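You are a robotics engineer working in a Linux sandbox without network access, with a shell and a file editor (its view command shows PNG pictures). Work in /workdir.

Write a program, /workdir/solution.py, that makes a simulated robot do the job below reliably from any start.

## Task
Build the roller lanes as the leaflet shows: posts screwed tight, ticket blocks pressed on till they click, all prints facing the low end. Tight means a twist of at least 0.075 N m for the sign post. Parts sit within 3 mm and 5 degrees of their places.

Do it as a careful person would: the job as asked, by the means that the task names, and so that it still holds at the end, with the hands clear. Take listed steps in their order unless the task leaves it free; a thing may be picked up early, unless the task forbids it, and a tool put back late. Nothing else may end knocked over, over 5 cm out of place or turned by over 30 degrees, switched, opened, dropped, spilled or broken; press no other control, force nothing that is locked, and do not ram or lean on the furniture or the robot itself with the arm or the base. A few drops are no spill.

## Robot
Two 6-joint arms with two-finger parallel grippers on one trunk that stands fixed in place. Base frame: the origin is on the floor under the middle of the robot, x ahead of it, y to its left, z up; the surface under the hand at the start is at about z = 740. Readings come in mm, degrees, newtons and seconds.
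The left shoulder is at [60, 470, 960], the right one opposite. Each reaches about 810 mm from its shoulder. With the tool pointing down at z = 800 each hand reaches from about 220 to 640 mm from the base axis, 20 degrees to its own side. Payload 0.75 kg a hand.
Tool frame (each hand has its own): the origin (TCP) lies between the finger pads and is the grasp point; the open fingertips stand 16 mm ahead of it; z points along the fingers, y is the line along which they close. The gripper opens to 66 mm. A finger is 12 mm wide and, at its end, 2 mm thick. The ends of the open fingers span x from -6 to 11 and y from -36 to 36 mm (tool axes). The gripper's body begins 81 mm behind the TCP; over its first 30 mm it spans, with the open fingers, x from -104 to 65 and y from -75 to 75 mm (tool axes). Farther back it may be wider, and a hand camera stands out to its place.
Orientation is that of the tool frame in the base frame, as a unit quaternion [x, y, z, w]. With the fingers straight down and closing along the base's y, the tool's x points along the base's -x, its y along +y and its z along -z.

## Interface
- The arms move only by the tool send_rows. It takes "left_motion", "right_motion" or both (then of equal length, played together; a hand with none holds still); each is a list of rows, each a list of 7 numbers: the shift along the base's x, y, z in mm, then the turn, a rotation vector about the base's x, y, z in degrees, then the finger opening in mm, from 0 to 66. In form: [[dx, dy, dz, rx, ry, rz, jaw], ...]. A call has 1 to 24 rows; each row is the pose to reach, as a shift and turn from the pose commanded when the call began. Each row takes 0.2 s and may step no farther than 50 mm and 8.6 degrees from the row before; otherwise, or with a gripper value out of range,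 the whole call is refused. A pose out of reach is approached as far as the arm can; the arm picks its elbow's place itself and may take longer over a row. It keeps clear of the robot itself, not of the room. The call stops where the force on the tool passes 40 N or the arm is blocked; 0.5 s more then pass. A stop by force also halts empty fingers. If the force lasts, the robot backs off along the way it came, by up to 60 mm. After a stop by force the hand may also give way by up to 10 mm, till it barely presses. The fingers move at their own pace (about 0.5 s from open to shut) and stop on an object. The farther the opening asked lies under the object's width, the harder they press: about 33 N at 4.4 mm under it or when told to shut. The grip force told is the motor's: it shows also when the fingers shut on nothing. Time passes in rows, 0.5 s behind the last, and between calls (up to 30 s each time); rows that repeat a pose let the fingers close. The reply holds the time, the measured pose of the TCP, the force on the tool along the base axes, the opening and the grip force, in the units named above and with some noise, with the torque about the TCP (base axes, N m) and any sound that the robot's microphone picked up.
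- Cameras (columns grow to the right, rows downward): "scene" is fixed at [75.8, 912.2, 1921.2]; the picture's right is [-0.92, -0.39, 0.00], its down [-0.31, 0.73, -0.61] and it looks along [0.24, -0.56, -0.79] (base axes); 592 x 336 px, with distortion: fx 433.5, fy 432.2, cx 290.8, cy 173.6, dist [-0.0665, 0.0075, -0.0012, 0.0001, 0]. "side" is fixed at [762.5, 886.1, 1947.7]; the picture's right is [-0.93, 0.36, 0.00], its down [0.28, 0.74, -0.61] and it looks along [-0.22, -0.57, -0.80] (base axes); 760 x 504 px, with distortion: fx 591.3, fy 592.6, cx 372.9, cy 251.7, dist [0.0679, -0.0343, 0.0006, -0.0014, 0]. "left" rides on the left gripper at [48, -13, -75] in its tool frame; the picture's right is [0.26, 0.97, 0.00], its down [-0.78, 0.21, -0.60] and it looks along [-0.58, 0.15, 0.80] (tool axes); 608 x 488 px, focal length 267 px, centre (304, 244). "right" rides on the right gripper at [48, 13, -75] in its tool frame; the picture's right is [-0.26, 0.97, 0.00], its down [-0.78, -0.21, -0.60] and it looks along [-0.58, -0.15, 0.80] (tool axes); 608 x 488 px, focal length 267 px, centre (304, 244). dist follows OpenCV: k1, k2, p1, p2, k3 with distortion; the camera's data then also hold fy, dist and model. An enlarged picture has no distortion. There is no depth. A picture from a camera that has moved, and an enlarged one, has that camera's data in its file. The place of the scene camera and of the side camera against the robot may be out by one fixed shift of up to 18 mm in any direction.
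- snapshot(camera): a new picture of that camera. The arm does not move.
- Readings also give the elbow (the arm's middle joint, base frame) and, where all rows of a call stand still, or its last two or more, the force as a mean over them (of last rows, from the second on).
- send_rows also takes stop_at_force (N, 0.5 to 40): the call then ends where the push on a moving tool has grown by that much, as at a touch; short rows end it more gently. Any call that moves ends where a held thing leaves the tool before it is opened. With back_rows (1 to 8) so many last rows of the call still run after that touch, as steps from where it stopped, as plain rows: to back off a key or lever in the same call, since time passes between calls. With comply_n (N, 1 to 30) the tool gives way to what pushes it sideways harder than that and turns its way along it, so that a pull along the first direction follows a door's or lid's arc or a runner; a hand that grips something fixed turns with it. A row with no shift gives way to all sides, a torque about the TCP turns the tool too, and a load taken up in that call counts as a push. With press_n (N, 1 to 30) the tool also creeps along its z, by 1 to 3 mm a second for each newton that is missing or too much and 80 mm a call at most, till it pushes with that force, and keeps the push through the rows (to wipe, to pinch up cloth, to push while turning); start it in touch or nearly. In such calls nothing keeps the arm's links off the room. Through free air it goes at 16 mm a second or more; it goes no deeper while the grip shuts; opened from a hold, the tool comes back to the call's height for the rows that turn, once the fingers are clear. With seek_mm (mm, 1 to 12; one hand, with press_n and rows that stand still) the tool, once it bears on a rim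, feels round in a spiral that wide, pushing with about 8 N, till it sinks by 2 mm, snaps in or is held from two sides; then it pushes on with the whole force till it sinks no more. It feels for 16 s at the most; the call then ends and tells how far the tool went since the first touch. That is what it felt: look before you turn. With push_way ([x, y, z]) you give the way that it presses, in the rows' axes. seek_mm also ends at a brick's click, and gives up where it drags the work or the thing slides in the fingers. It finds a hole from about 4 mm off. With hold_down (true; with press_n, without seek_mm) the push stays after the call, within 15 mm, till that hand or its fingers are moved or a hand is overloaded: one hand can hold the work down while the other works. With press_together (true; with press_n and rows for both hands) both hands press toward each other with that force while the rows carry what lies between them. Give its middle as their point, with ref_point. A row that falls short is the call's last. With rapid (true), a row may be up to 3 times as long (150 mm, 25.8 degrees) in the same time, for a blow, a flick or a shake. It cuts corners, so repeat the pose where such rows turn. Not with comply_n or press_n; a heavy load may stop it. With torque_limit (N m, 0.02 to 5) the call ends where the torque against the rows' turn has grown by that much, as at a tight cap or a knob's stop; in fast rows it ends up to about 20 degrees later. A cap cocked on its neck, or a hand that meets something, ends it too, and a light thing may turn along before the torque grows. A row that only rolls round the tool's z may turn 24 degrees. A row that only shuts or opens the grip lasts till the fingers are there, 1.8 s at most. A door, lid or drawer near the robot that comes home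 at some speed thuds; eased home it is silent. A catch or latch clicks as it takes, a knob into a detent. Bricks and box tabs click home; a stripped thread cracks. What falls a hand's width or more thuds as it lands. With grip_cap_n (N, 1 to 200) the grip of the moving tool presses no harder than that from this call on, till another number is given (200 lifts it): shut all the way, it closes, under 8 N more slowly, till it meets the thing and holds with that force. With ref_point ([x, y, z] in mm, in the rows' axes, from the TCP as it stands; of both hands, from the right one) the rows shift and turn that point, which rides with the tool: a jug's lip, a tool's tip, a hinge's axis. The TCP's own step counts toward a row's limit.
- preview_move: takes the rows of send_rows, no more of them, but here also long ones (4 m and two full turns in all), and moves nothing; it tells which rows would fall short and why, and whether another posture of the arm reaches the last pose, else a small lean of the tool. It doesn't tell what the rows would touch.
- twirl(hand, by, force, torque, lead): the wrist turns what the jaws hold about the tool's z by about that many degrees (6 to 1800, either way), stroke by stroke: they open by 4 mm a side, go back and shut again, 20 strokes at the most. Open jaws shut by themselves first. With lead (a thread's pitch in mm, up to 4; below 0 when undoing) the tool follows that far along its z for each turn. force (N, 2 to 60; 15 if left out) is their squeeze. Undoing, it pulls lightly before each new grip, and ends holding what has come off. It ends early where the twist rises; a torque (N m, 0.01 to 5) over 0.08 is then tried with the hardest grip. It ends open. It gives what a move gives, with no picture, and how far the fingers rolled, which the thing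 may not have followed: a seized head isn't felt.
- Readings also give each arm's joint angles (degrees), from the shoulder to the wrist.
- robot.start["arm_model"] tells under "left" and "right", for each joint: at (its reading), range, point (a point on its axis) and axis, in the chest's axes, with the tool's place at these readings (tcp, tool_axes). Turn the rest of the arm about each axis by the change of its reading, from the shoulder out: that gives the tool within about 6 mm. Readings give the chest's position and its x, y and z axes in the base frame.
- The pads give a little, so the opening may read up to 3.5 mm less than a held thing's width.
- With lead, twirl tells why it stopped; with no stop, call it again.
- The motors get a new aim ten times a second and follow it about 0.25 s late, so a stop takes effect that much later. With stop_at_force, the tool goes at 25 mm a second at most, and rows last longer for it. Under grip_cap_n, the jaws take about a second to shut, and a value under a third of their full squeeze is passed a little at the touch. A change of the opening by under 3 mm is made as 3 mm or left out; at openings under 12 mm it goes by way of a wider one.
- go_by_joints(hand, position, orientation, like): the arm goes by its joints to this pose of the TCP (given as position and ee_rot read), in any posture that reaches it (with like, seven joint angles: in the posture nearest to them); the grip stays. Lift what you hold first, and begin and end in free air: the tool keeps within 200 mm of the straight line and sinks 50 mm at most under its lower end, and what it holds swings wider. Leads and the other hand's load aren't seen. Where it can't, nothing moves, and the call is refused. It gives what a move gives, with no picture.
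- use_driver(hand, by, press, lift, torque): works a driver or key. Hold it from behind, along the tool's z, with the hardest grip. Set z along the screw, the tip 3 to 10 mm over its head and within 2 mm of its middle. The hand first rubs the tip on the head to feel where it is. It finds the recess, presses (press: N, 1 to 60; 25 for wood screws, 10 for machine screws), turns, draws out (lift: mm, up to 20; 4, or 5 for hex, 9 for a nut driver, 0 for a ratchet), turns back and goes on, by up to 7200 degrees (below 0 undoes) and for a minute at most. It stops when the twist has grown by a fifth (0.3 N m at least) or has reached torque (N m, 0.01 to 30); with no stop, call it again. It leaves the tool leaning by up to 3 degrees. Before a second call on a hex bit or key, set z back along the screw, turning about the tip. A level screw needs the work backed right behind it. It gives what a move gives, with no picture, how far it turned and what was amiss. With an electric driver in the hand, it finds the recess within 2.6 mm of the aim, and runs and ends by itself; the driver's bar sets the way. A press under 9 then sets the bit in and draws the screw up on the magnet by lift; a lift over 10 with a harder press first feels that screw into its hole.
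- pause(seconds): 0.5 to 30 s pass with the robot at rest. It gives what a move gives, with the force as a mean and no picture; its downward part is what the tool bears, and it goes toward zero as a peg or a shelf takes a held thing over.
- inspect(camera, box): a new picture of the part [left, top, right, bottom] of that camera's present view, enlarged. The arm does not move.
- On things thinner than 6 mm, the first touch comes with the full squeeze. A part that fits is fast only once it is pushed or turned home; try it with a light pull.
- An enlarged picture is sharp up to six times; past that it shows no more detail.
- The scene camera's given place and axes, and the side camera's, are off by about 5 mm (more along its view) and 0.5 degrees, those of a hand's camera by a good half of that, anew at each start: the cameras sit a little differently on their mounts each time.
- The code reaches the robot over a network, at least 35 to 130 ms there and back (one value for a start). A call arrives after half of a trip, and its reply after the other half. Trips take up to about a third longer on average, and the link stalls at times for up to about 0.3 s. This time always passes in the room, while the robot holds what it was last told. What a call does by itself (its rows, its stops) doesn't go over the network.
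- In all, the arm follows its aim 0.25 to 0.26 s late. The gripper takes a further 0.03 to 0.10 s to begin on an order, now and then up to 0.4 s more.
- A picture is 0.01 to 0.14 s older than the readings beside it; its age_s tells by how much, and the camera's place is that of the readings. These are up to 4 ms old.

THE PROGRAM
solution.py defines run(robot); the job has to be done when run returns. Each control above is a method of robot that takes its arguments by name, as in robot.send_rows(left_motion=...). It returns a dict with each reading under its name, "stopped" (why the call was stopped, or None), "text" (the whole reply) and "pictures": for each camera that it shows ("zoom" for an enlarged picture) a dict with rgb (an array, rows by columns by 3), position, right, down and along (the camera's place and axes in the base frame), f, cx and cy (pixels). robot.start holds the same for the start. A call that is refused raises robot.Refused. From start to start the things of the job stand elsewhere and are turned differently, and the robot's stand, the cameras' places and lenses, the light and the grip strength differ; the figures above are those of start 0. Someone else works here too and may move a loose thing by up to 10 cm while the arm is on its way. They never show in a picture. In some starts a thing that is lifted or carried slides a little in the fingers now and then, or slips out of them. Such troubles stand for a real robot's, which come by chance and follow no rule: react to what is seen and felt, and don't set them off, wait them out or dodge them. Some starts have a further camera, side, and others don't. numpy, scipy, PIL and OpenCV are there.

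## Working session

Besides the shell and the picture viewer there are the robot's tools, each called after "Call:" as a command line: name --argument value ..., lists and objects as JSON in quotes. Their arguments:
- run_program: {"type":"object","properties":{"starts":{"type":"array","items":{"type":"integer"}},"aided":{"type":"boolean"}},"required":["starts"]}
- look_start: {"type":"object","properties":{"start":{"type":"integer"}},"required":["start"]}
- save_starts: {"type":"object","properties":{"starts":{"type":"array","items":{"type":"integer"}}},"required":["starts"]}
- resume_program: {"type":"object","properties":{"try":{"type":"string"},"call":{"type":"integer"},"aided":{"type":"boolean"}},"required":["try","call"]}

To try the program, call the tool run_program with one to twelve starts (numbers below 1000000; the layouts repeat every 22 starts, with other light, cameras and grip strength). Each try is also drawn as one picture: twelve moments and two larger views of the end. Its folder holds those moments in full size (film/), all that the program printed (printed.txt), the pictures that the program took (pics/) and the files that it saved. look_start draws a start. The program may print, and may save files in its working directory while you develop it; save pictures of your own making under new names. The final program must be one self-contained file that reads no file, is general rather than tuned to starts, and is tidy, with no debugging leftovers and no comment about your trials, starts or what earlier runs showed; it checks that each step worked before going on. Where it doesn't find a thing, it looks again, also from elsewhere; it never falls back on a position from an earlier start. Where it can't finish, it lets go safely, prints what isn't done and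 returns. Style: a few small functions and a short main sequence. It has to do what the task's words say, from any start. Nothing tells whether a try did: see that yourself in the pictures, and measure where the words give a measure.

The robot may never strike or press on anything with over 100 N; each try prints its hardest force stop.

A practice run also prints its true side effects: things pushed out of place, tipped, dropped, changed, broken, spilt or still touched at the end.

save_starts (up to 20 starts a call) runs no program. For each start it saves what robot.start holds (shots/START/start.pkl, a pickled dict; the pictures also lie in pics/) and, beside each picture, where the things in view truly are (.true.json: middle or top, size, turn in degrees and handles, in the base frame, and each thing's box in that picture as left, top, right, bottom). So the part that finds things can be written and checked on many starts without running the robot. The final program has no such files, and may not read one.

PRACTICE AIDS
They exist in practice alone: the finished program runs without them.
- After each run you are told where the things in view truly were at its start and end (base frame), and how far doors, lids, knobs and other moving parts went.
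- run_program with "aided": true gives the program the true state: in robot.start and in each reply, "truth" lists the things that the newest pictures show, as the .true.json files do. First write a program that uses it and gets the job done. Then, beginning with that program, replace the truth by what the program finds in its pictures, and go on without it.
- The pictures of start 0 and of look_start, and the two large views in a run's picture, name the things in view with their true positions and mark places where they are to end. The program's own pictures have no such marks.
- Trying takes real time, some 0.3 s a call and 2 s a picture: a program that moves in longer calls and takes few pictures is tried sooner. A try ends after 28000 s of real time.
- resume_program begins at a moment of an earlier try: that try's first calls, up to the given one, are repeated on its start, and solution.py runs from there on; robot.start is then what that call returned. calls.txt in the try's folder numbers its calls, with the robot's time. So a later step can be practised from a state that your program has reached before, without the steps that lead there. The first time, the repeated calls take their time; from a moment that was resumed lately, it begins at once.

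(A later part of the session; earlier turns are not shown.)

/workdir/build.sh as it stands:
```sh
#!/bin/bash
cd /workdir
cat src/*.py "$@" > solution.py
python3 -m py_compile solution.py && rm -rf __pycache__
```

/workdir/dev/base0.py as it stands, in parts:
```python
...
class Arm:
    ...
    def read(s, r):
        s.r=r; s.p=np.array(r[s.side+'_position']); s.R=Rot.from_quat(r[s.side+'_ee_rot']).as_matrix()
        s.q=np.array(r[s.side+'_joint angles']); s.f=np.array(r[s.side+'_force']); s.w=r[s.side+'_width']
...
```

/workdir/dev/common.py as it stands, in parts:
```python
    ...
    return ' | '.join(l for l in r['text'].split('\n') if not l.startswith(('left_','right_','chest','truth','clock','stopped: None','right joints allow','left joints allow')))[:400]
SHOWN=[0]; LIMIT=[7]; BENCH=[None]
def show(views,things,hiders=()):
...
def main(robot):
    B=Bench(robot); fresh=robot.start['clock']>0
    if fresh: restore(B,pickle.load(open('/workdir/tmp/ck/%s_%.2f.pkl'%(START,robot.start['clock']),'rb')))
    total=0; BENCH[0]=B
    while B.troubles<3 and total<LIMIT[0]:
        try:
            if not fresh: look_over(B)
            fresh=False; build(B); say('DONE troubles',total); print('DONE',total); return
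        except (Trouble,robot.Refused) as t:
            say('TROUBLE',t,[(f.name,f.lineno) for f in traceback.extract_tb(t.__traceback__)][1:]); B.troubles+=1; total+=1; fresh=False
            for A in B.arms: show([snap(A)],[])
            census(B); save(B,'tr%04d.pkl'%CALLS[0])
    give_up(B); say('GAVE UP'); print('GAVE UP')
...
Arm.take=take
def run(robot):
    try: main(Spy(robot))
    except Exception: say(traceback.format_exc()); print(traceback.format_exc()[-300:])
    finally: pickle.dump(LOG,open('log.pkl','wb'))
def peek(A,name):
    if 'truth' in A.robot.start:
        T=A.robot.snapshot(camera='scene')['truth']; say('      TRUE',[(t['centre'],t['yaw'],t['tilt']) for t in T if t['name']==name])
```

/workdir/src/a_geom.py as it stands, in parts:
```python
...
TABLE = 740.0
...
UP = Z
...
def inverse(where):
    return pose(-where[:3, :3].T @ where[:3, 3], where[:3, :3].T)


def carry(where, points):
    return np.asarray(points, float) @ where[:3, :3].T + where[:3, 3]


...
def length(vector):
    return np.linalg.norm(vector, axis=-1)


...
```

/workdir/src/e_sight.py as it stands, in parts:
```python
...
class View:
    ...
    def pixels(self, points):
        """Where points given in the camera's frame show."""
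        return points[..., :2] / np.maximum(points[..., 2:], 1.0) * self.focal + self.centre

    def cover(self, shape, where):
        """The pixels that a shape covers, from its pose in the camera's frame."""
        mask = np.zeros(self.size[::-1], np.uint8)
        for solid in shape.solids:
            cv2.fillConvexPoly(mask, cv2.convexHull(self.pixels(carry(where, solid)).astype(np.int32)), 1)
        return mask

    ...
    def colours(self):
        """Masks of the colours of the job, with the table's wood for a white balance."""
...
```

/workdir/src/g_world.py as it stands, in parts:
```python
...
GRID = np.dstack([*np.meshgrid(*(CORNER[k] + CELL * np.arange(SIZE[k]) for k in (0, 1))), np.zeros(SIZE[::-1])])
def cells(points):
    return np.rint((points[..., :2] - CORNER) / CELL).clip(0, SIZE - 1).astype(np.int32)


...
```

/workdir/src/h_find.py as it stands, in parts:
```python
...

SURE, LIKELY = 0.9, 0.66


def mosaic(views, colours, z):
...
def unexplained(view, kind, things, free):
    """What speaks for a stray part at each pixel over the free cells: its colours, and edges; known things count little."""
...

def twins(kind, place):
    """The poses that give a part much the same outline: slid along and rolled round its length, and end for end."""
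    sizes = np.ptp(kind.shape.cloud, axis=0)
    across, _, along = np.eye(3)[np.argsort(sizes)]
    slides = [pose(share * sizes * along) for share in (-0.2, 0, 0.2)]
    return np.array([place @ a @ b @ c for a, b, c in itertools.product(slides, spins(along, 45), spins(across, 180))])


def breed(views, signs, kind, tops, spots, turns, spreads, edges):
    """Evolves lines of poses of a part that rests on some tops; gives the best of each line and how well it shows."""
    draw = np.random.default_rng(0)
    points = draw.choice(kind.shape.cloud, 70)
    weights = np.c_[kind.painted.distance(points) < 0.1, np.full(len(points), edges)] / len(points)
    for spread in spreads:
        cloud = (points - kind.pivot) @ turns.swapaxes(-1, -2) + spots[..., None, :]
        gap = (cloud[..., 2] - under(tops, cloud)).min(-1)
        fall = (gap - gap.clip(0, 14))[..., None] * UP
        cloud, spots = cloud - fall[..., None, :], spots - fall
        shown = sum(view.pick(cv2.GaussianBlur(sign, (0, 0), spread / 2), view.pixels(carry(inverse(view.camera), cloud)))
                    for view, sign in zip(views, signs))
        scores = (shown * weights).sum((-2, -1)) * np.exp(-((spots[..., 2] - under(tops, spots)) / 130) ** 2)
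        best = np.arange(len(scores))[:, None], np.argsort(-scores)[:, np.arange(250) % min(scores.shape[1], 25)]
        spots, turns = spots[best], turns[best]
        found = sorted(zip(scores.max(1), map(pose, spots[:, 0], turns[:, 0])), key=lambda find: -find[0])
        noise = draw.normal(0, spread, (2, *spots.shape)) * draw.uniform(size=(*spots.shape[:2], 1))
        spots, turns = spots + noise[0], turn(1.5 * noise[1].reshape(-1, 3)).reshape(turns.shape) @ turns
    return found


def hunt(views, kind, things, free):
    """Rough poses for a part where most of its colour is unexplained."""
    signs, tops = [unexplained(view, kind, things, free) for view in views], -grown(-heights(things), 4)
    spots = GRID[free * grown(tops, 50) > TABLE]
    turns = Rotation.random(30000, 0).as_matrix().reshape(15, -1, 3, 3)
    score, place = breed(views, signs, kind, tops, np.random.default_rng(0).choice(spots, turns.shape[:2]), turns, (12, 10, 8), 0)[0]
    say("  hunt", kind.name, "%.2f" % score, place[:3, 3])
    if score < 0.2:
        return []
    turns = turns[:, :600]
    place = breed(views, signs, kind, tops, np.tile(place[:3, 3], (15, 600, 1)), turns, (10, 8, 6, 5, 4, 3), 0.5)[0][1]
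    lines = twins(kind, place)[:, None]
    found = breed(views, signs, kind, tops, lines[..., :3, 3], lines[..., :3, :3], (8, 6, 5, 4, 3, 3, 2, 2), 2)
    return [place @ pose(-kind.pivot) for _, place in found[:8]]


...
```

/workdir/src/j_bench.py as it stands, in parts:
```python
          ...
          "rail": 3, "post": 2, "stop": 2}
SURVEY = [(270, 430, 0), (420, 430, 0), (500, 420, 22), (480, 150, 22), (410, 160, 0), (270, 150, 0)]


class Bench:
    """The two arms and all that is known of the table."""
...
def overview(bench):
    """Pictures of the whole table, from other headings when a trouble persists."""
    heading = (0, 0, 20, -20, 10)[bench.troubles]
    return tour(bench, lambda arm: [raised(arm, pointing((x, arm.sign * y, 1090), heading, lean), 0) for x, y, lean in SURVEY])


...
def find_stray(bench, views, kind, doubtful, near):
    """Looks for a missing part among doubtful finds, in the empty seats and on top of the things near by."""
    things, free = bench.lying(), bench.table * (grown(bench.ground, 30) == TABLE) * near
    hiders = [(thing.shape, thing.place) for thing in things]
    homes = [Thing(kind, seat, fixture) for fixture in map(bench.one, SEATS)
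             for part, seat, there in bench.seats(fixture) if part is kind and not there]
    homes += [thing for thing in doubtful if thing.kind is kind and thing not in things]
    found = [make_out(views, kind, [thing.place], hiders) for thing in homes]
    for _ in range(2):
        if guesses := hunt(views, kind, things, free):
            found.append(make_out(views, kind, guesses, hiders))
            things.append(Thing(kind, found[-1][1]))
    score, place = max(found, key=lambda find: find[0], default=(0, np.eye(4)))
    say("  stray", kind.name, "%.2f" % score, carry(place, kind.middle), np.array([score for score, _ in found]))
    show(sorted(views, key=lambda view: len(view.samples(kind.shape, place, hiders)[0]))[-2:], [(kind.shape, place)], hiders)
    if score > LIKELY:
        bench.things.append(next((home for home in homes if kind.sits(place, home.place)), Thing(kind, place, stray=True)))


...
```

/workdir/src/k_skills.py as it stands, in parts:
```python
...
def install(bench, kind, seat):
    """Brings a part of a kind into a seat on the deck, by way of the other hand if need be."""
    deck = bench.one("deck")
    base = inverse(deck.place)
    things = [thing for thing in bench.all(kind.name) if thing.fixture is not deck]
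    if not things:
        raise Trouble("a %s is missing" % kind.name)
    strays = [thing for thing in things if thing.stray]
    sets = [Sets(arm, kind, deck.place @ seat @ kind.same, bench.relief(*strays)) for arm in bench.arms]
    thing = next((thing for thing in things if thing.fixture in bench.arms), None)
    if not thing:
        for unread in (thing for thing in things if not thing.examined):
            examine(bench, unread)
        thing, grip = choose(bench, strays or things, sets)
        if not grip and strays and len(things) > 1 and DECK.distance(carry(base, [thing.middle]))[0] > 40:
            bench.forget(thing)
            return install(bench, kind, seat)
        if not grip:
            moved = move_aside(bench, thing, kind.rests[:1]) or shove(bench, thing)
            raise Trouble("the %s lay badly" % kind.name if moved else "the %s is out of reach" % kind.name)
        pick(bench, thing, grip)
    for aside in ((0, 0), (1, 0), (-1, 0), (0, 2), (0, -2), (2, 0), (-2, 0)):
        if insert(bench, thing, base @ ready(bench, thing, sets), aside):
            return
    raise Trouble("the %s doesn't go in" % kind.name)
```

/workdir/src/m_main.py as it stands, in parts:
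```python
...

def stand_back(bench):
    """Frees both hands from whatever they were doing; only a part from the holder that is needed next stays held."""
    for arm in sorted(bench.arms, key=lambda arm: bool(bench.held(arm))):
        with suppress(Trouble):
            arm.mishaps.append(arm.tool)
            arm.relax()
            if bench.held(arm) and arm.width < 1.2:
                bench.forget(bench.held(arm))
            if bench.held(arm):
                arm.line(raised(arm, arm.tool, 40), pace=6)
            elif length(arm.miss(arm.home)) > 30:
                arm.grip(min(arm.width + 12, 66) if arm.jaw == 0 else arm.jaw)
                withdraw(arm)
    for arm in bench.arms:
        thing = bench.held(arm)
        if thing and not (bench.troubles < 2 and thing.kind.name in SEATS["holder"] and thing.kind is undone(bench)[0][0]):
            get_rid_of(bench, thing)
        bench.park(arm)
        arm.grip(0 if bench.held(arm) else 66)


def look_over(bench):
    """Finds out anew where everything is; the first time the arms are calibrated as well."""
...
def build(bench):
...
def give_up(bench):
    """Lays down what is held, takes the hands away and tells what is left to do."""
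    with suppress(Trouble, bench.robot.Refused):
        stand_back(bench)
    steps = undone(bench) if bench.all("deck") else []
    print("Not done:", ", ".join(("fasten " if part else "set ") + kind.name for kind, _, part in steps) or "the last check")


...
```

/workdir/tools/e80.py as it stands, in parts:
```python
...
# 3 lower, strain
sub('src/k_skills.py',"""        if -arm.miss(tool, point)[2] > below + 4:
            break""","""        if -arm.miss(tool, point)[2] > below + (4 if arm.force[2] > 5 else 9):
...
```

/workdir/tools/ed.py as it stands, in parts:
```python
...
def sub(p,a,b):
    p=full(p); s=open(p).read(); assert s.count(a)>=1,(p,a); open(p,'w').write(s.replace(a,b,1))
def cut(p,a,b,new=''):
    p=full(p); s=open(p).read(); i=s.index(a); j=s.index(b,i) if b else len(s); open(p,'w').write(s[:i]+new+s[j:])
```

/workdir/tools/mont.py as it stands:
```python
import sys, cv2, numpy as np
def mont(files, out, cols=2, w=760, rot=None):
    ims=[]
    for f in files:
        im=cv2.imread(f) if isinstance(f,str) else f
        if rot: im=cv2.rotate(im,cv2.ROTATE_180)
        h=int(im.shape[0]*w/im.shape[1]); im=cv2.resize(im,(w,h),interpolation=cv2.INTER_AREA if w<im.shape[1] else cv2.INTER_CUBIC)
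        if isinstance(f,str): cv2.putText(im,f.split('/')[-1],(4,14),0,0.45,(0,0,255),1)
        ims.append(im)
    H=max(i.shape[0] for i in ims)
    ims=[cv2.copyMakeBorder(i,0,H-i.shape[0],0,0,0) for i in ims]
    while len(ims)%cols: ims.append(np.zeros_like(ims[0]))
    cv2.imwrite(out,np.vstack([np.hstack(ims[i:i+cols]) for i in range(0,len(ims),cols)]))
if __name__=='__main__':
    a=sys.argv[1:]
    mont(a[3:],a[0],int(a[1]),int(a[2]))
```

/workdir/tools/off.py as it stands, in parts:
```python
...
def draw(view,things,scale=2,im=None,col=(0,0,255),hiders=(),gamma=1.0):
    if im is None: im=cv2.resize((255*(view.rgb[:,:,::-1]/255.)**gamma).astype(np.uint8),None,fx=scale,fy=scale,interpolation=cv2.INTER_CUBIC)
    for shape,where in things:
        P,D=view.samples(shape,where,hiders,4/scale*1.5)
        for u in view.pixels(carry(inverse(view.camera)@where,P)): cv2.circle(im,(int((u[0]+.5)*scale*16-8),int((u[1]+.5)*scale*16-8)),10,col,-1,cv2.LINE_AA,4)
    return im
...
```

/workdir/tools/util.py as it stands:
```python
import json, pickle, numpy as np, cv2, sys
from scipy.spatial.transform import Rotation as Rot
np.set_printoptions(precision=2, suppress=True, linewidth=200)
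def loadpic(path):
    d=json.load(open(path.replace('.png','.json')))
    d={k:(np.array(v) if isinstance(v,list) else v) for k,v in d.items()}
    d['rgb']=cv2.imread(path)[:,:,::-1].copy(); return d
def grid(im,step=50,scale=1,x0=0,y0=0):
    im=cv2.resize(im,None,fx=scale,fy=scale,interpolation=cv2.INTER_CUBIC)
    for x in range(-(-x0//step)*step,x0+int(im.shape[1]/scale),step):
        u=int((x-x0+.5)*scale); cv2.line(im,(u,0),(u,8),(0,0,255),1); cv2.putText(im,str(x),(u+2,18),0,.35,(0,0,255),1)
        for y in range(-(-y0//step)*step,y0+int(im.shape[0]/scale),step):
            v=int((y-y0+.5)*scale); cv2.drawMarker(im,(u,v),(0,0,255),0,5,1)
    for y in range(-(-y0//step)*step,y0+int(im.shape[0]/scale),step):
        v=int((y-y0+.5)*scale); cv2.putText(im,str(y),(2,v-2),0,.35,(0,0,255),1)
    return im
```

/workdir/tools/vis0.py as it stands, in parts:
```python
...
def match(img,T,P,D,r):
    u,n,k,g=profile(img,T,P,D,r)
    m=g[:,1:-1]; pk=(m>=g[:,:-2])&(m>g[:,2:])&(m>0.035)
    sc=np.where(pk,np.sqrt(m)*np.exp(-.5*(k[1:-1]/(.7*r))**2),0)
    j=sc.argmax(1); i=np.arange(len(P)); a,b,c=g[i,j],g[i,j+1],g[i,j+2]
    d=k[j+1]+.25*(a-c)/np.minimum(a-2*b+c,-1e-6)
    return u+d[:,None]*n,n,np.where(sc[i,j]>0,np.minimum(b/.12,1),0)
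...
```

```bash
cd /workdir && cat src/l_fasten.py; diff src/h_find.py bak/src_ctx10/h_find.py
```

```text
# ---------------------------------------------------------------- fastening

def hover(bench, arm, tool, by):
    """Goes over a pose near the deck and gives how the deck is shifted as seen from there."""
    deck = bench.one("deck")
    before = deck.place
    bench.park(bench.other(arm))
    arm.grip(66)
    bench.go(arm, raised(arm, backed(tool, 15), by))
    return sight_fixture(bench, snap(arm), deck) @ inverse(before)


def press_home(bench, block):
    """Presses a ticket block down with the finger tips, harder and harder, till it clicks."""
    relief = bench.relief()
    for arm, tool, tip in pokes(bench.arms, carry(block.place, 32 * Z)):
        if relief.admits(shifted(tool, 3 * UP), 0):
            break
    else:
        raise Trouble("no hand can press on the %s" % block.kind.name)
    tool, arm.snapped = hover(bench, arm, tool, 40) @ tool, False
    arm.grip(0)
    lower(arm, tool, tip, 7)
    with suppress(Trouble):
        for force in range(9, 34, 3):
            if not arm.snapped:
                arm.press(-force * UP, tip)
                state(arm, "  press %d %s" % (force, arm.miss(tool, tip)))
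    block.fast = arm.snapped
    arm.relax()
    withdraw(arm)


def strokes(arm, post, relief):
    """The runs of tool poses in which an arm can turn a post clockwise, with their costs."""
    for tilt in range(-50, 51, 10):
        tools = post.place @ spins(-Z, 8) @ pose((0, 0, 72), (180, 0, 0)) @ pose(by=tilt * Y) @ pose((-2.5, 0, -6))
        rolls, costs = arm.joints(tools)[:, 5], strain(arm, tools)
        good = [cost < 3 and relief.admits(tool, 30) for cost, tool in zip(costs, tools)] & (abs(rolls - np.roll(rolls, 1)) < 30)
        for first in range(len(tools)):
            run = (first + np.arange(np.cumprod(np.roll(good, -first))[:22].sum())) % len(tools)
            if len(run) > 4:
                yield costs[run].mean() + 20 / len(run), arm, tools[run]


def screw(bench, post):
    """Turns a post down its stud, stroke by stroke, till the twist says that it is tight."""
    relief = bench.relief(post)
    options = [stroke for arm in bench.arms for stroke in strokes(arm, post, relief)]
    if not options:
        raise Trouble("no hand can turn the post")
    _, arm, stroke = min(options, key=lambda option: option[0])
    say("stroke", arm.side, len(stroke), angle(stroke[0, :3, 2], -UP))
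    count, twists, lead = len(stroke), [], np.zeros(6)
    stroke = hover(bench, arm, stroke[count // 2], 55) @ stroke
    path, strokes_per_turn = arm.joints(stroke), 45 / (count - 1)
    arm.grip(34)
    arm.line(stroke[count // 2], pace=10)
    arm.follow(path[count // 2:])
    back, forth = np.reshape(arm.aims([*path[::-1], *path] * 2)[2 * count:], (2, count, 6))
    push = [arm.effort(q, -2 * UP, (0, 0, 0)) for q in path]
    for _ in range(round(9 * strokes_per_turn)):
        arm.send(back + lead)
        lead += 0.6 * (path[0] - arm.offsets - arm.read)
        start = arm.miss(stroke[0])
        if length(arm.miss(stroke[0]) * [1, 1, 0.4]) > 2:
            say("  empty", start)
            arm.send(forth + lead)
            continue
        arm.grip(0)
        arm.send(forth + lead + push)
        if not 11 < arm.width < 17 or length(arm.miss(stroke[-1])) > 9:
            raise Trouble("the fingers are not true on the post")
        twists.append(arm.reply[arm.side + "_torque"][2])
        state(arm, "  stroke %d %s %s" % (8 * len(twists) * (count - 1), start, arm.miss(stroke[-1])))
        arm.grip(34)
        turns = len(twists) / strokes_per_turn
        if turns > 7 or turns > 3.6 and np.median(twists[-3:]) > np.median(twists[:round(2 * strokes_per_turn)]) + 0.07:
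            post.fast = True
            break
    withdraw(arm)
    check_seat(bench, arm, post)


FASTENINGS = {"post": screw, "yellow block": press_home, "orange block": press_home}


# ---------------------------------------------------------------- moving the deck

DECK_GYRATION = 110


def working_poses(bench):
    """For each open seat the tool poses, in the deck's frame, that can fill it when its turn comes, and their costs."""
    deck = bench.one("deck")
    built = [deck]
    for kind, seat, there in bench.seats(deck):
        if not there:
            relief = Relief(built, TABLE)
            ks = [k for k, tool in enumerate(deck.place @ seat @ kind.grips)
                  if tool[2, 2] < -0.4 and relief.admits(tool, kind.opening(k, 7)) and kind.fits(k)]
            yield seat @ kind.grips[ks], kind.costs[ks], kind.entry + 15
        built.append(Thing(kind, seat, deck))


def sweep(start, end):
    return filled(cells(np.vstack([carry(where, DECK.solids[0]) for where in (start, end)])))


def best_spot(bench):
    """The pose near its own in which the deck's hardest seat is easiest to fill and far parts have room."""
    deck = bench.one("deck")
    here, poses = deck.place, list(working_poses(bench))
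    blocked = grown(np.uint8((heights(bench.all("mat") + bench.all("holder"), bench.ground) > TABLE) | (bench.table == 0)), 5)
    blocked, askance = blocked * (1 - sweep(here, here)), (yaw_of(here) + 45) % 90 - 45

    far = [thing for thing in bench.loose() if min(length((thing.middle - arm.shoulder)[:2]) for arm in bench.arms) > 660]

    def hardest(where):
        gaps = [DECK.distance(carry(inverse(where) @ thing.place, thing.shape.cloud)).min() for thing in far]
        seats = [min((strain(arm, shifted(where, 6 * X) @ tools, lift) + costs).min() for arm in bench.arms)
                 for tools, costs, lift in poses]
        return max([*seats, 6 - min(gaps, default=60) / 10])

    best = hardest(here) - 2, here
    for step in sorted(itertools.product(range(-130, -20, 6), range(-96, 97, 12), (0, -askance)), key=length):
        there, toll = shifted(here @ flat(0, 0, 0, step[2]), (*step[:2], 0)), length(step) / 80
        if toll + 1 < best[0] and not (blocked * sweep(here, there)).any():
            best = min(best, (hardest(there) + toll, there), key=lambda spot: spot[0])
    say("spot", hardest(here), best[0], step_of(here), step_of(best[1]))
    return best[1]


def take_hold(bench, peg, part, by):
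    """Pinches a peg of the deck or the part on it, if possible with the jaws closing along the pull; gives the arm."""
    deck = bench.one("deck")
    relief = Relief([thing for thing in bench.lying() if thing is not (part or deck)], bench.ground)
    if part:
        ks = [k for k in np.flatnonzero(part.kind.costs == 0) if part.kind.fits(k)]
        tools, width = part.place @ part.kind.grips[ks], part.kind.widths[0]
    else:
        tools, width = np.array([tiptoe(carry(deck.place, peg) + turn(toward * UP) @ (-2, 0, 2), toward + flip, lean, toward)[0]
                                 for toward in range(0, 360, 15) for flip in (0, 180) for lean in (15, 25, 35, 45)]), 8
    costs = [strain(arm, tools, 40) + strain(arm, pose(by) @ tools) + 2 * abs(tools[:, 1, 1]) for arm in bench.arms]
    for side, n in cheapest(np.array(costs), 2 * DEAR):
        if all(relief.admits(tool, width + 16) for tool in (tools[n], backed(tools[n], 50))):
            arm = bench.arms[side]
            close_on(arm, hover(bench, arm, backed(tools[n], 35), 20) @ tools[n], width + 16, width, "deck")
            return arm
    raise Trouble("no hand can take hold of the deck")


def dragged(deck, peg, by):
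    """Where the deck comes to lie when a peg is drawn along the table: it trails like a cart."""
    for _ in range(4):
        lever = deck[:3, :3] @ peg
        swing = np.degrees(np.cross(lever, by / 4) / (DECK_GYRATION ** 2 + lever @ lever))
        deck = shifted(about(carry(deck, peg), swing) @ deck, by / 4)
    return deck


def astray(deck, goal):
    return length(carry(deck - goal, DECK.solids[0])).mean()


def pull_deck(bench, goal):
    """Draws the deck a hand's width toward a pose, by the near peg that suits this best."""
    deck, pull = bench.one("deck"), np.zeros(3)
    stage = between(deck.place, goal, 1 / np.ceil(astray(deck.place, goal) / 45))
    pegs = [(seat[:3, 3], part) for kind, seat, part in bench.seats(deck)
            if kind.name in FASTENINGS and (not part or part.fast)]
    pegs = sorted(pegs, key=lambda peg: carry(deck.place, peg[0])[0])[:2]
    (peg, part), by = min(itertools.product(pegs, lattice((48, 48, 0), (25, 25, 1))),
                          key=lambda way: astray(dragged(deck.place, way[0][0], way[1]), stage))
    arm = take_hold(bench, peg, part, by)
    start = arm.tool
    for share in (0.25, 0.5, 0.75, 1, 1, 1, 1, 1):
        tool = shifted(start, share * by)
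        if length(arm.miss(tool)[:2]) > 3:
            arm.line(tool, 5, pull)
            pull += 0.4 * arm.miss(tool) * [1, 1, 0]
            state(arm, "  pull %s %s" % (arm.miss(tool), pull))
    arm.relax()
    deck.local = dragged(deck.place, peg, -arm.miss(start) * [1, 1, 0])
    arm.grip(arm.width + 17)
    arm.line(backed(arm.tool, 50), pace=10)
    arm.grip(66)
    arm.line(raised(arm, arm.tool, 70))
    sight_fixture(bench, snap(arm), deck)
    say("  pulled", peg, by, step_of(deck.place), astray(deck.place, goal))


def hemmed_in(bench, thing):
    """Whether a loose part would be hard to take once the unit stands."""
    deck = bench.one("deck")
    unit_parts = [Thing(kind, seat, deck) for kind, seat, _ in bench.seats(deck) if kind.name != "header"]
    relief = Relief(unit_parts + [other for other in bench.things if not other.kind.entry], bench.ground)
    takes = [Takes(arm, thing, relief, True) for arm in bench.arms]
    return not any(take.grip(n, k) for take in takes for n, k in cheapest(take.costs, 2.5))


def make_room(bench, needed):
    """Clears away stray parts that aren't needed next, and brings the deck and the loose parts within easy reach."""
    for thing in bench.loose():
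        if thing.stray and thing.kind is not needed:
            move_aside(bench, thing)
    if any(thing.stray for thing in bench.things):
        return
    deck, goal = bench.one("deck"), best_spot(bench)
    way = grown(sweep(deck.place, goal) * (1 - grown(sweep(deck.place, deck.place), 4)), 24)
    for thing in bench.loose():
        if (way * (heights([thing]) > TABLE)).any():
            move_aside(bench, thing, avoid=way)
    for _ in range(5):
        if astray(deck.place, goal) > 14:
            pull_deck(bench, goal)
    for thing in sorted(bench.loose(), key=lambda thing: thing.middle[0]):
        if hemmed_in(bench, thing):
            move_aside(bench, thing)
62c62
<             share, faint = (50, 0.38) if kind.name == "header" else (12, 0.11)
---
>             share, faint = (50, 0.45) if kind.name == "header" else (12, 0.11)
95c95
<     outlines, places = [carry(rest, kind.painted.cloud) for rest in kind.rests[:3]], []
---
>     outlines, places = [carry(rest, kind.shape.cloud) for rest in kind.rests], []
115,116c115,116
< def unexplained(view, kind, things, free):
<     """What speaks for a stray part at each pixel over the free cells: its colours, and edges; known things count little."""
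---
> def unexplained(view, colour, things, free):
>     """What speaks for a stray part at each pixel over the free cells: its colour, and edges; known parts count little."""
121,128c121,125
<     covers = {thing: cv2.dilate(view.cover(thing.shape, into @ thing.place), np.ones((5, 5))) for thing in things}
<     signs = []
<     for colour in kind.colours:
<         known = sum(covers[thing] for thing in things if thing.kind.entry or colour in thing.kind.colours[:2] and thing.kind.name == "deck") > 0
<         coloured = cv2.dilate(cv2.erode(np.uint8(view.colours[colour]), np.ones((3, 3))), np.ones((7, 7)))
<         signs.append(np.where(known, 0.2 * coloured, 1.3 * coloured - 0.3))
<     known = sum(covers[thing] for thing in things if thing.kind.entry) > 0
<     return np.float32([seen * np.max(signs, 0), seen * np.where(known, 0.3, 1) * length(view.slopes)]).transpose(1, 2, 0)
---
>     parts = sum(view.cover(thing.shape, into @ thing.place) for thing in things if thing.kind.entry)
>     known = cv2.dilate(np.uint8(parts), np.ones((5, 5))) > 0
>     coloured = cv2.dilate(cv2.erode(np.uint8(view.colours[colour]), np.ones((3, 3))), np.ones((7, 7)))
>     return np.float32([seen * np.where(known, 0.2 * coloured, 1.3 * coloured - 0.3),
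>                        seen * np.where(known, 0.3, 1) * length(view.slopes)]).transpose(1, 2, 0)
132,136c129,131
<     """The poses that give a part much the same outline: slid along and rolled round its length, and end for end."""
<     sizes = np.ptp(kind.shape.cloud, axis=0)
<     across, _, along = np.eye(3)[np.argsort(sizes)]
<     slides = [pose(share * sizes * along) for share in (-0.2, 0, 0.2)]
<     return np.array([place @ a @ b @ c for a, b, c in itertools.product(slides, spins(along, 45), spins(across, 180))])
---
>     """The poses that give a part much the same outline: rolled round its length, and end for end."""
>     across, _, along = np.eye(3)[np.argsort(np.ptp(kind.shape.cloud, axis=0))]
>     return (place @ spins(along, 45)[:, None] @ spins(across, 180)).reshape(-1, 4, 4)
147c142
<         fall = (gap - gap.clip(0, 14))[..., None] * UP
---
>         fall = (gap - gap.clip(0, 6))[..., None] * UP
151c146
<         scores = (shown * weights).sum((-2, -1)) * np.exp(-((spots[..., 2] - under(tops, spots)) / 130) ** 2)
---
>         scores = (shown * weights).sum((-2, -1)) * np.exp(-((spots[..., 2] - under(tops, spots)) / 70) ** 2)
162c157
<     signs, tops = [unexplained(view, kind, things, free) for view in views], -grown(-heights(things), 4)
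---
>     signs, tops = [unexplained(view, kind.colours[0], things, free) for view in views], -grown(-heights(things), 4)
185,190c180
<     share, place = consensus(near, kind, kind.shape, base, inverse(base) @ place @ pose(-kind.middle), hiders)
<     inside = carry(place, (kind.painted.cloud + kind.pivot) / 2)
<     tint = np.median([view.pick(view.colours[kind.colours[0]], view.pixels(carry(inverse(view.camera), inside))).mean()
<                       for view in near])
<     say("    tint", "%.2f %.2f" % (share, tint))
<     return share - max(0.3 - tint, 0), place
---
>     return consensus(near, kind, kind.shape, base, inverse(base) @ place @ pose(-kind.middle), hiders)
```

```bash
cd /workdir/tools && cat ed.py && cat t65.py && cat cases.py && cat dryall.sh && cat tr.sh
```

```text
def full(p): return '/workdir/'+(p if '/' in p else 'src/%s.py'%p)
def sub(p,a,b):
    p=full(p); s=open(p).read(); assert s.count(a)>=1,(p,a); open(p,'w').write(s.replace(a,b,1))
def cut(p,a,b,new=''):
    p=full(p); s=open(p).read(); i=s.index(a); j=s.index(b,i) if b else len(s); open(p,'w').write(s[:i]+new+s[j:])
"""replay stock + stray search: run:start:picture:kind:x:y"""
from lr import *
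import off
off.say=lambda *a:print(*a) if a[0].strip() in('stray','hunt','tint') or a[1]==name else None
ims=[]
def show(vs,things,hiders=()):
    for v in vs:
        c=v.pixels(carry(inverse(v.camera)@things[0][1],things[0][0].cloud.mean(0))); im=draw(v,things,2); ims.append(cv2.getRectSubPix(im,(380,380),tuple(map(float,2*c))))
off.show=show
def more(B,thing):
    spots=np.vstack([free_spots(B,thing,a) for a in B.arms]); sets=[Sets(a,thing.kind,spots@thing.kind.rests[0],B.relief(thing)) for a in B.arms]
    relief,around=B.relief(),B.relief(thing); inland=1-grown(1-B.table,40)
    return 'aside',choose(B,[thing],sets)[1] is not None,'shove',next(((start,push,a.side) for start,push in shoves(thing,around.tops[0]) if under(inland,thing.middle+push) for a,tool,tip in pokes(B.arms,start,push) if relief.admits(tool,0) and all(around.admits(shifted(tool,s*push),0) for s in(.3,.6,1))),None)
for case in sys.argv[2:]:
    run,s,n,name,x,y=case.split(':'); name=name.replace('_',' '); n=int(n); d,B,L=load(int(run),s); print('==',case); t=time.time()
    f=glob.glob(d+'/stray%03d.pkl'%n)
    restore(B,f[0]) if f else before(d,B,n)
    V=views(B,L,n); V=V[:22 if f else 12]
    for a in B.arms: balance(a,V[:12])
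    doubt=take_stock(B,V[:12])
    if len(B.all(name))<COUNTS[name]: find_stray(B,V,KINDS[name],doubt,length((GRID-(float(x),float(y),0))[...,:2])<220)
    t_=B.all(name)[-1]; print('  ->',len(B.all(name)),t_.middle,'stray' if t_.stray else t_.fixture and t_.fixture.kind.name,'%.0fs'%(time.time()-t))
    if t_.stray:
        deck=B.one('deck'); k,seat,_=[u for u in undone(B) if u[0].name==name][0]; sets=[Sets(a,k,deck.place@seat@k.same,B.relief(t_)) for a in B.arms]
        off.say=print; g=choose(B,[t_],sets)[1] is not None; print('  grip',g,'' if g else more(B,t_),flush=True); off.say=lambda *a:print(*a) if a[0].strip() in('stray','hunt','tint') or a[1]==name else None
if ims: cv2.imwrite('../tmp/%s.jpg'%sys.argv[1],np.hstack(ims))
from lr import *
import off
def case(tag):
    f='../tmp/case_%s.pkl'%tag; B=Bench(FakeRobot(0)); restore(B,f); c=pickle.load(open(f,'rb')); A=dict(zip(('left','right'),B.arms))
    V=[view_of(A,e) for e in c['raw']]; near=length((GRID-(*c['at'],0))[...,:2])<220
    return B,V,KINDS[c['name']],near,c['true']
#!/bin/bash
cd /workdir/tools
A=(); B=(); i=0; for s in ${@:-$(seq 0 19)}; do if ((i%2)); then B+=($s); else A+=($s); fi; i=$((i+1)); done
(OMP_NUM_THREADS=1 OPENBLAS_NUM_THREADS=1 timeout 560 python3 dry.py ${A[@]} > ../tmp/dry_a.txt 2>&1 & OMP_NUM_THREADS=1 OPENBLAS_NUM_THREADS=1 timeout 560 python3 dry.py ${B[@]} > ../tmp/dry_b.txt 2>&1; wait)
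cat ../tmp/dry_a.txt ../tmp/dry_b.txt | grep -v '^spot' | cut -c1-220
#!/bin/bash
# condensed troubles of a run
r=$1; shift
for d in ${@:-$(ls -d /workdir/runs/${r}_start* | sed 's/.*start//')}; do echo "=== $d"; grep -n "TROUBLE\|DROP\|  stray\|Error\|DONE\|GAVE" /workdir/runs/${r}_start$d/out.txt | grep -v "dropped for practice" | sed -E "s/\('([a-z_]+)', [0-9]+\),? ?/\1 /g; s/\.0//g; s/; the commanded pose is now the measured one//; s/\(the readings are from after the stop\)//" | cut -c1-${W:-230}; done
```

```bash
cd /workdir/tools && cat > e200.py <<'EOF'
from ed import *
cut('h_find','def unexplained(','def twins(','''def unexplained(view, colour, things, free):
    """What speaks for a stray part at each pixel over the free cells: its colour, and edges; known parts count little."""
    into, ends = inverse(view.camera), GRID[::50, ::50].reshape(-1, 3) + TABLE * UP
    ends = ends[carry(into, ends)[:, 2] > 50]
    warp = cv2.findHomography(np.float32(cells(ends)), view.pixels(carry(into, ends)))[0]
    seen = view.clear * cv2.warpPerspective(np.float32(free), warp, tuple(view.size))
    parts = sum(view.cover(thing.shape, into @ thing.place) for thing in things if thing.kind.entry)
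    known = cv2.dilate(np.uint8(parts), np.ones((5, 5))) > 0
    coloured = cv2.dilate(cv2.erode(np.uint8(view.colours[colour]), np.ones((3, 3))), np.ones((7, 7)))
    return np.float32([seen * np.where(known, 0.2 * coloured, 1.3 * coloured - 0.3),
                       seen * np.where(known, 0.3, 1) * length(view.slopes)]).transpose(1, 2, 0)


''')
sub('h_find','unexplained(view, kind, things, free) for','unexplained(view, kind.colours[0], things, free) for')
sub('h_find','SURE, LIKELY = 0.9, 0.66\n','SURE, LIKELY = 0.9, 0.66\nCHANCE = np.random.default_rng(0)\n')
sub('h_find','''    draw = np.random.default_rng(0)
    points = draw.choice(''','''    points = CHANCE.choice(''')
sub('h_find','noise = draw.normal(0, spread, (2, *spots.shape)) * draw.uniform(','noise = CHANCE.normal(0, spread, (2, *spots.shape)) * CHANCE.uniform(')
sub('h_find','np.random.default_rng(0).choice(spots','CHANCE.choice(spots')
sub('j_bench','    if score > LIKELY:\n        bench.things.append(next','    if score > LIKELY - 0.04 * max(bench.troubles - 1, 0):\n        bench.things.append(next')
EOF
python3 e200.py && cd .. && cat tools/lr.py | head -40 && cat tools/off.py | head -30
```

```text
from off import *
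import off
def load(run,start='*'):
    d=glob.glob('/workdir/runs/%03d_start%s'%(run,start))[0]; s=int(d.split('start')[-1]); B=Bench(FakeRobot(s%22 if s%22<20 else 0)); L=pickle.load(open(d+'/log.pkl','rb'))
    return d,B,L
def restore(B,d):
    d=pickle.load(open(d,'rb'))
    for A,own in zip(B.arms,d['arms']): A.__dict__.update({k:v for k,v in own.items() if k not in('robot','reply')})
    B.__dict__.update({k:v for k,v in d['bench'].items() if k!='robot'}); B.things=[Thing(KINDS[n],None) for n,_,_ in d['things']]
    for t,(_,f,own) in zip(B.things,d['things']): t.__dict__.update(own); t.fixture=None if f is None else B.arms[f=='right'] if isinstance(f,str) else B.things[f]
def views(B,L,n):
    A=dict(zip(('left','right'),B.arms)); return [view_of(A,e) for e in L if e['kind']=='pic' and e['n']==n]
def before(d,B,n):
    """restores the last checkpoint before picture n"""
    import re
    call=None
    for l in open(d+'/out.txt'):
        if l.startswith('== call'): call=int(l.split()[2])
        if '[s%03d]'%n in l: break
    restore(B,d+'/ck%04d.pkl'%call)
_restore=restore
def restore(B,d):
    _restore(B,d)
"""offline helpers: load src, fake arms"""
import sys,pickle,glob,json,time
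sys.path.insert(0,'/workdir/tools')
for f in sorted(glob.glob('/workdir/src/*.py')): exec(compile(open(f).read(),f,'exec'),globals())
from util import loadpic, grid
from mont import mont
say=show=state=checkpoint=peek=lambda *a:None
np.set_printoptions(precision=2, suppress=True, linewidth=200)
class FakeRobot:
    def __init__(s,start): s.start=pickle.load(open(f'/workdir/shots/{start}/start.pkl','rb'))
def arms_for(start):
    r=FakeRobot(start); return {s:Arm(r,s) for s in ('left','right')}
def view_of(A,e):
    if e['pic']['rgb'].ndim<3: e['pic']['rgb']=cv2.imdecode(e['pic']['rgb'],1)
    a=A[e['side']]; a.read=e['read']; a.width=e['width']; return View(a,e['pic'])
def draw(view,things,scale=2,im=None,col=(0,0,255),hiders=(),gamma=1.0):
    if im is None: im=cv2.resize((255*(view.rgb[:,:,::-1]/255.)**gamma).astype(np.uint8),None,fx=scale,fy=scale,interpolation=cv2.INTER_CUBIC)
    for shape,where in things:
        P,D=view.samples(shape,where,hiders,4/scale*1.5)
        for u in view.pixels(carry(inverse(view.camera)@where,P)): cv2.circle(im,(int((u[0]+.5)*scale*16-8),int((u[1]+.5)*scale*16-8)),10,col,-1,cv2.LINE_AA,4)
    return im
def ray(view,uv):
    c=view.camera; return c[:3,3],unit(c[:3,:3]@np.r_[(np.array(uv,float)-view.centre)/view.focal,1])
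def meet(rays):
    M=[np.eye(3)-np.outer(d,d) for o,d in rays]; p=np.linalg.solve(sum(M),sum(m@o for m,(o,d) in zip(M,rays)))
    return p,[round(float(length(m@(p-o))),2) for m,(o,d) in zip(M,rays)]
def on_plane(r,where,axis,value):
    i=inverse(where); o=carry(i,r[0]); d=i[:3,:3]@r[1]; return o+d*(value-o[axis])/d[axis]
def load_run(run):
    run=glob.glob(f'/workdir/runs/{run:03d}_*')[0] if isinstance(run,int) else run
```

```bash
cd /workdir/tools && export OMP_NUM_THREADS=1 OPENBLAS_NUM_THREADS=1; (timeout 570 python3 t65.py a 33:22:61:roller:498:101 33:23:37:roller:464:-140 33:30:10:post:566:-295 33:28:114:stop:364:-78 > ../tmp/a.txt 2>&1 & timeout 570 python3 t65.py b 33:28:129:stop:474:517 33:36:24:rail:385:-119 33:32:40:rail:452:-15 33:36:91:yellow_block:357:40 36:49:42:rail:555:-257 > ../tmp/b.txt 2>&1; wait); cat ../tmp/a.txt ../tmp/b.txt | grep -v tint | cut -c1-170
```

```text
== 33:22:61:roller:498:101
  locate roller [0.94 0.99 0.97 1.02 0.99 0.64 0.7  0.71]
  hunt roller 2.04 [499.48  98.12 802.18]
  hunt roller 0.14 [518.13  60.98 825.79]
  stray roller 0.85 [503.7  101.5  792.91] [0.56 0.12 0.03 0.01 0.09 0.09 0.7  0.85]
  -> 8 [503.7  101.5  792.91] stray 39s
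plan roller [503.7  101.5  792.91] 4.0 left [0 0] [  15.56   11.17   -2.99  -43.27   91.22 -118.88]
  grip True 
== 33:23:37:roller:464:-140
  locate roller [1.07 1.03 1.04 1.05 1.01 0.97 0.94 0.77 0.88]
  hunt roller 1.77 [447.38 -82.01 780.48]
  hunt roller 0.19 [478.48  87.02 796.44]
  stray roller 0.88 [437.79 -81.92 772.82] [ 0.05  0.11  0.01  0.46 -0.05  0.15  0.05  0.16  0.66  0.88]
  -> 8 [437.79 -81.92 772.82] stray 40s
plan roller [437.79 -81.92 772.82] 3.1 right [-15   0] [ -17.28   -8.75    8.75    5.71 -157.68  -65.31]
  grip True 
== 33:30:10:post:566:-295
  locate post [0.6  0.6  0.58 0.6 ]
  hunt post 1.93 [ 539.99 -293.75  767.95]
  hunt post 0.55 [ 524.68 -296.53  784.29]
  stray post 0.76 [ 541.04 -287.19  779.81] [-0.06 -0.11  0.46  0.76  0.76]
  -> 2 [ 541.04 -287.19  779.81] stray 44s
  grip False ('aside', False, 'shove', (array([ 612.79, -286.64,  770.15]), array([-58.,   0.,   0.]), 'right'))
== 33:28:114:stop:364:-78
  locate stop []
  hunt stop 1.49 [362.83 -76.17 811.34]
  hunt stop 0.41 [360.15 -82.77 809.39]
  stray stop 0.91 [366.77 -79.93 799.92] [0.27 0.91 0.08 0.81 0.22]
  -> 2 [366.77 -79.93 799.92] stray 53s
plan stop [366.77 -79.93 799.92] 0.4 right [0 0] [  -2.5    0.    49.  -180.     0.     0. ]
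  grip True 
== 33:28:129:stop:474:517
  locate stop [1.01]
  -> 2 [481.   510.43 745.14] None 19s
== 33:36:24:rail:385:-119
  locate rail []
  hunt rail 5.73 [ 384.43 -117.38  793.23]
  hunt rail 2.03 [ 391.21 -113.53  835.31]
  stray rail 0.42 [ 391.91 -107.51  787.1 ] [ 0.01  0.08 -0.13  0.1   0.42  0.28]
  -> 2 [ 390.44 -225.78  783.75] holder 59s
== 33:32:40:rail:452:-15
  locate rail []
  hunt rail 5.52 [441.9  -23.67 826.09]
  hunt rail 0.03 [572.48 -13.83 877.22]
  stray rail 0.87 [457.11 -14.6  846.81] [-0.06 -0.08 -0.13  0.    0.87]
  -> 3 [457.11 -14.6  846.81] stray 46s
plan rail [457.11 -14.6  846.81] 1.1 left [0 0] [   0.    -40.06   25.84 -116.4  -116.4   -20.53]
  grip True 
== 33:36:91:yellow_block:357:40
  locate yellow block [0.81]
  hunt yellow block 8.54 [366.83  37.72 782.14]
  hunt yellow block 1.37 [377.56  34.44 793.48]
  stray yellow block 0.86 [366.77  33.24 773.47] [0.46 0.54 0.85 0.86]
  -> 1 [366.77  33.24 773.47] stray 62s
plan yellow block [366.77  33.24 773.47] 5.9 left [ 15 -20] [  22.37   10.4    16.    -10.68 -122.05  122.05]
  grip True 
== 36:49:42:rail:555:-257
  locate rail []
  hunt rail 7.41 [ 553.12 -271.88  786.14]
  hunt rail 0.97 [ 548.04 -233.83  810.23]
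  stray rail 0.68 [ 558.15 -257.09  779.43] [ 0.07  0.34 -0.14  0.04  0.68  0.47]
  -> 3 [ 558.15 -257.09  779.43] stray 58s
  grip False ('aside', False, 'shove', (array([ 673.88, -280.63,  782.28]), array([-76.82,  13.54,   0.  ]), 'right'))
```

```bash
cd /workdir/tools && cat > e201.py <<'EOF'
from ed import *
cut('m_main','def run(robot):',None,'''def run(robot):
    bench = Bench(robot)
    for _ in range(ATTEMPTS):
        try:
            look_over(bench)
            return build(bench)
        except Exception as trouble:
            print("Trouble:", trouble)
            bench.troubles += 1
        if bench.troubles == len(HEADINGS):
            break
    give_up(bench)
''')
sub('m_main','def stand_back(bench):','ATTEMPTS = 16\n\n\ndef stand_back(bench):')
sub('m_main','with suppress(Trouble, bench.robot.Refused):','with suppress(Exception):')
sub('j_bench','    heading = (0, 0, 20, -20, 10)[bench.troubles]\n','    heading = HEADINGS[bench.troubles]\n')
sub('j_bench','(410, 160, 0), (270, 150, 0)]\n','(410, 160, 0), (270, 150, 0)]\nHEADINGS = (0, 0, 20, -20, 10)\n')
sub('k_skills','"a %s is missing"','"no %s is to be found"')
EOF
python3 e201.py
cat > strip.py <<'EOF'
"""src -> final file without the development calls"""
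import glob,re,sys,ast
s=''.join(open(f).read() for f in sorted(glob.glob('/workdir/src/*.py')))
L=[l for l in s.split('\n') if not re.match(r'\s*(if [^:]*: )?(say|show|state|checkpoint|peek)\(',l) and not l.endswith('#dev')]
s=re.sub(r'\n{4,}','\n\n\n','\n'.join(L)); s=re.sub(r'\n+(# -{20})',r'\n\n\n\1',s)
open(sys.argv[1] if sys.argv[1:] else '/workdir/tmp/final.py','w').write(s); t=ast.parse(s)
print(len(s.split('\n')),'lines;',sum(len(l)>120 for l in s.split('\n')),'over 120;',re.findall(r'\b(?:say|show|state|checkpoint|peek|truth)\b\(?',s))
names=[n.name for n in ast.walk(t) if isinstance(n,(ast.FunctionDef,ast.ClassDef))]+[x.id for n in t.body if isinstance(n,ast.Assign) for g in n.targets for x in ast.walk(g) if isinstance(x,ast.Name)]
print('unused',[n for n in names if len(re.findall(r'\b%s\b'%n,s))<2 and not n.startswith('__')])
for f in ast.walk(t):
    if isinstance(f,ast.FunctionDef):
        st={n.id for n in ast.walk(f) if isinstance(n,ast.Name) and isinstance(n.ctx,ast.Store)}|{a.arg for a in f.args.args}; ld={n.id for n in ast.walk(f) if isinstance(n,ast.Name) and isinstance(n.ctx,ast.Load)}
        if st-ld-{'_','self'}: print('  unused in',f.name,st-ld-{'_','self'})
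EOF
python3 strip.py; ./dryall.sh
```

```text
2072 lines; 37 over 120; ['show', 'show', 'show', 'show', 'show', 'show', 'show', 'show', 'show']
unused ['settle']
  unused in learn_arms {'misses'}
  unused in screw {'start'}
0 OK 608 3736 102 5  r0.4 r0.4 h9.5n p5.5 p4.5 r5.8 r2.8 r0.8 r1.3 r0.8 r0.6 r2.0 r0.8 r0.6 r0.4 r1.8 y3.8 o4.0 s1.3 s0.6 h5.4 29s
2 OK 498 2816 91 2  p1.8 p0.8 r2.5 r0.4 r0.3 r1.4 r4.3 r0.7 r2.2 r0.7 r1.5 r0.6 r4.1n y3.6 o4.9 s0.4 s0.4 h1.7 28s
4 OK 520 3161 90 6  p2.5 p5.6 r0.5 r3.2 r4.9 r1.2 r1.1 r1.0 r0.6 r0.5 r0.6 r1.6 r1.6 y4.7 o3.6 s0.5 s1.3 h11.1 17s
6 OK 504 3015 91 4  h7.3n p1.8 p4.0 r0.4 r0.8 r4.7 r4.5 r1.2 r2.3 r0.8 r2.0 r0.7 r1.9 r2.3 y3.7 o3.9 s0.4 s0.6 h6.2 18s
8 OK 543 3177 92 5  p0.9 p1.7 r0.3 r0.4 r1.5 r4.7 r1.2 r2.5 r1.1 r1.6 r0.8 r1.7 r0.7 y3.6 o4.0 s0.3 s0.5 h8.9 23s
10 OK 634 3611 109 5  r1.4 r0.5 y3.6n p3.2 p5.6 r0.7 r4.3 r4.8 r1.2 r1.1 r0.9 r0.5 r0.7 r0.5 r0.5 r0.4 y4.9 o3.7 s0.6 s1.9 h6.7n 26s
12 OK 673 3880 114 4  y1.9n r0.4 o3.7n r5.4n h6.7n p4.6 p5.6 r0.7 r3.3 r5.6 r1.3 r1.2 r0.9 r0.6 r0.9 r0.4 r0.6 r1.4 y0.5 o3.7 s0.6 s1.9 h6.7n 34s
14 OK 497 3021 89 3  h4.1n p4.1 p1.6 r4.7 r1.4 r0.5 r1.3 r4.1n r0.8 r2.3 r0.9 r1.5 r1.7 r1.8 y4.0 o4.1 s0.9 s0.5 h4.0 16s
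16 OK 640 3756 110 3  o1.2n r0.4 r4.5n p1.9 p4.6 r0.4 r0.9 r4.6 r1.6 r1.1 r1.2 r0.6 r0.8 r0.5 r0.8 r3.6n y5.5 o3.5 s0.4 s0.7 h6.4 23s
18 OK 568 3346 99 5  r0.4 p0.3 p0.5 r0.4 r0.7 r5.9 r1.3 r0.6 r0.9 r0.6 r0.8 r0.7 r2.1 r2.4 y7.2 o8.9 s1.4 s7.0 h2.6 19s
1 OK 545 3335 91 5  y3.0 p0.3 p0.3 r0.4 r0.3 r0.4 r0.9 r3.9 r3.5n r2.7 r4.6 r2.0 r4.4 r2.1 y5.8 o6.0n s0.5 s0.7 h1.8 35s
3 OK 566 3296 101 2  h1.9 p2.7 p1.1 r3.9 r0.6 r0.4 r1.3 r4.5 r0.8 r2.6 r0.7 r2.1 r1.3 r2.4 y3.8 o3.8 s0.6 s0.5 h3.0 29s
5 OK 577 3475 95 4  r0.4 p0.5 p0.3 r5.3 r0.9 r0.5 r0.8 r0.7 r0.6 r1.2 r0.4 r1.3 r1.9 r2.2 y7.4 o8.9 s3.8 s1.1 h0.5 21s
7 OK 500 2948 87 2  r5.4n p0.9 p1.8 r0.4 r0.5 r1.9 r1.0 r1.3 r2.6 r0.8 r2.5 r1.1 r1.9 r0.6 y5.8 o4.0 s0.5 s0.6 h2.1 13s
9 OK 590 3562 98 4  r0.5 y4.7n h8.9n p1.9 p5.6 r0.4 r1.7 r4.9 r1.2 r1.1 r0.7 r0.4 r0.6 r0.4 r1.7 r1.5 y3.9 o3.7 s0.4 s1.0 h5.0 23s
11 OK 632 3940 107 6  r0.4 p5.5 p5.5 r5.4 r2.9 r1.1 r1.2 r0.7 r0.6 r1.4 r1.0 r0.5 r0.6 r2.1 y3.8 o5.0 s2.4 s0.7 h5.5 32s
13 OK 470 2726 82 3  p1.6 p0.5 r2.4 r0.5 r0.4 r1.3 r4.8 r0.9 r3.5 r0.7 r1.7 r1.7 r3.6 y3.7 o3.6 s0.5 s0.5 h3.0 19s
15 OK 544 3192 94 5  p0.7 p1.6 r0.4 r0.5 r1.1 r2.4 r2.1 r4.7 r1.4 r4.6 r0.9 r4.6 r2.5n y4.7n o4.9 s0.4 s0.5 h1.9 27s
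17 OK 575 3561 99 6  o5.2 h4.5n p5.6 p4.2 r5.2 r5.4 r1.1 r1.0 r1.2 r0.5 r0.6 r0.6 r0.5 r1.4 r3.8 y8.8 o3.7 s3.3 s0.9 h5.6 24s
19 OK 612 3764 99 7  o5.0 r4.3 y9.1 p1.1 p2.2 r0.4 r0.4 r0.9 r2.6 r5.1 r4.7 r4.8 r4.7 r4.5n r4.5 r3.7 y4.7 o3.6 s0.3 s0.4 h5.8n 30s
```

```bash
cd /workdir && sed -i 's/while B.troubles<3 and/while B.troubles<4 and/; s/LIMIT=\[7\]/LIMIT=[8]/' dev/common.py && ./build.sh dev/common.py && rm -rf bak/src_r37 && cp -r src bak/src_r37
```

```text
(no output)
```

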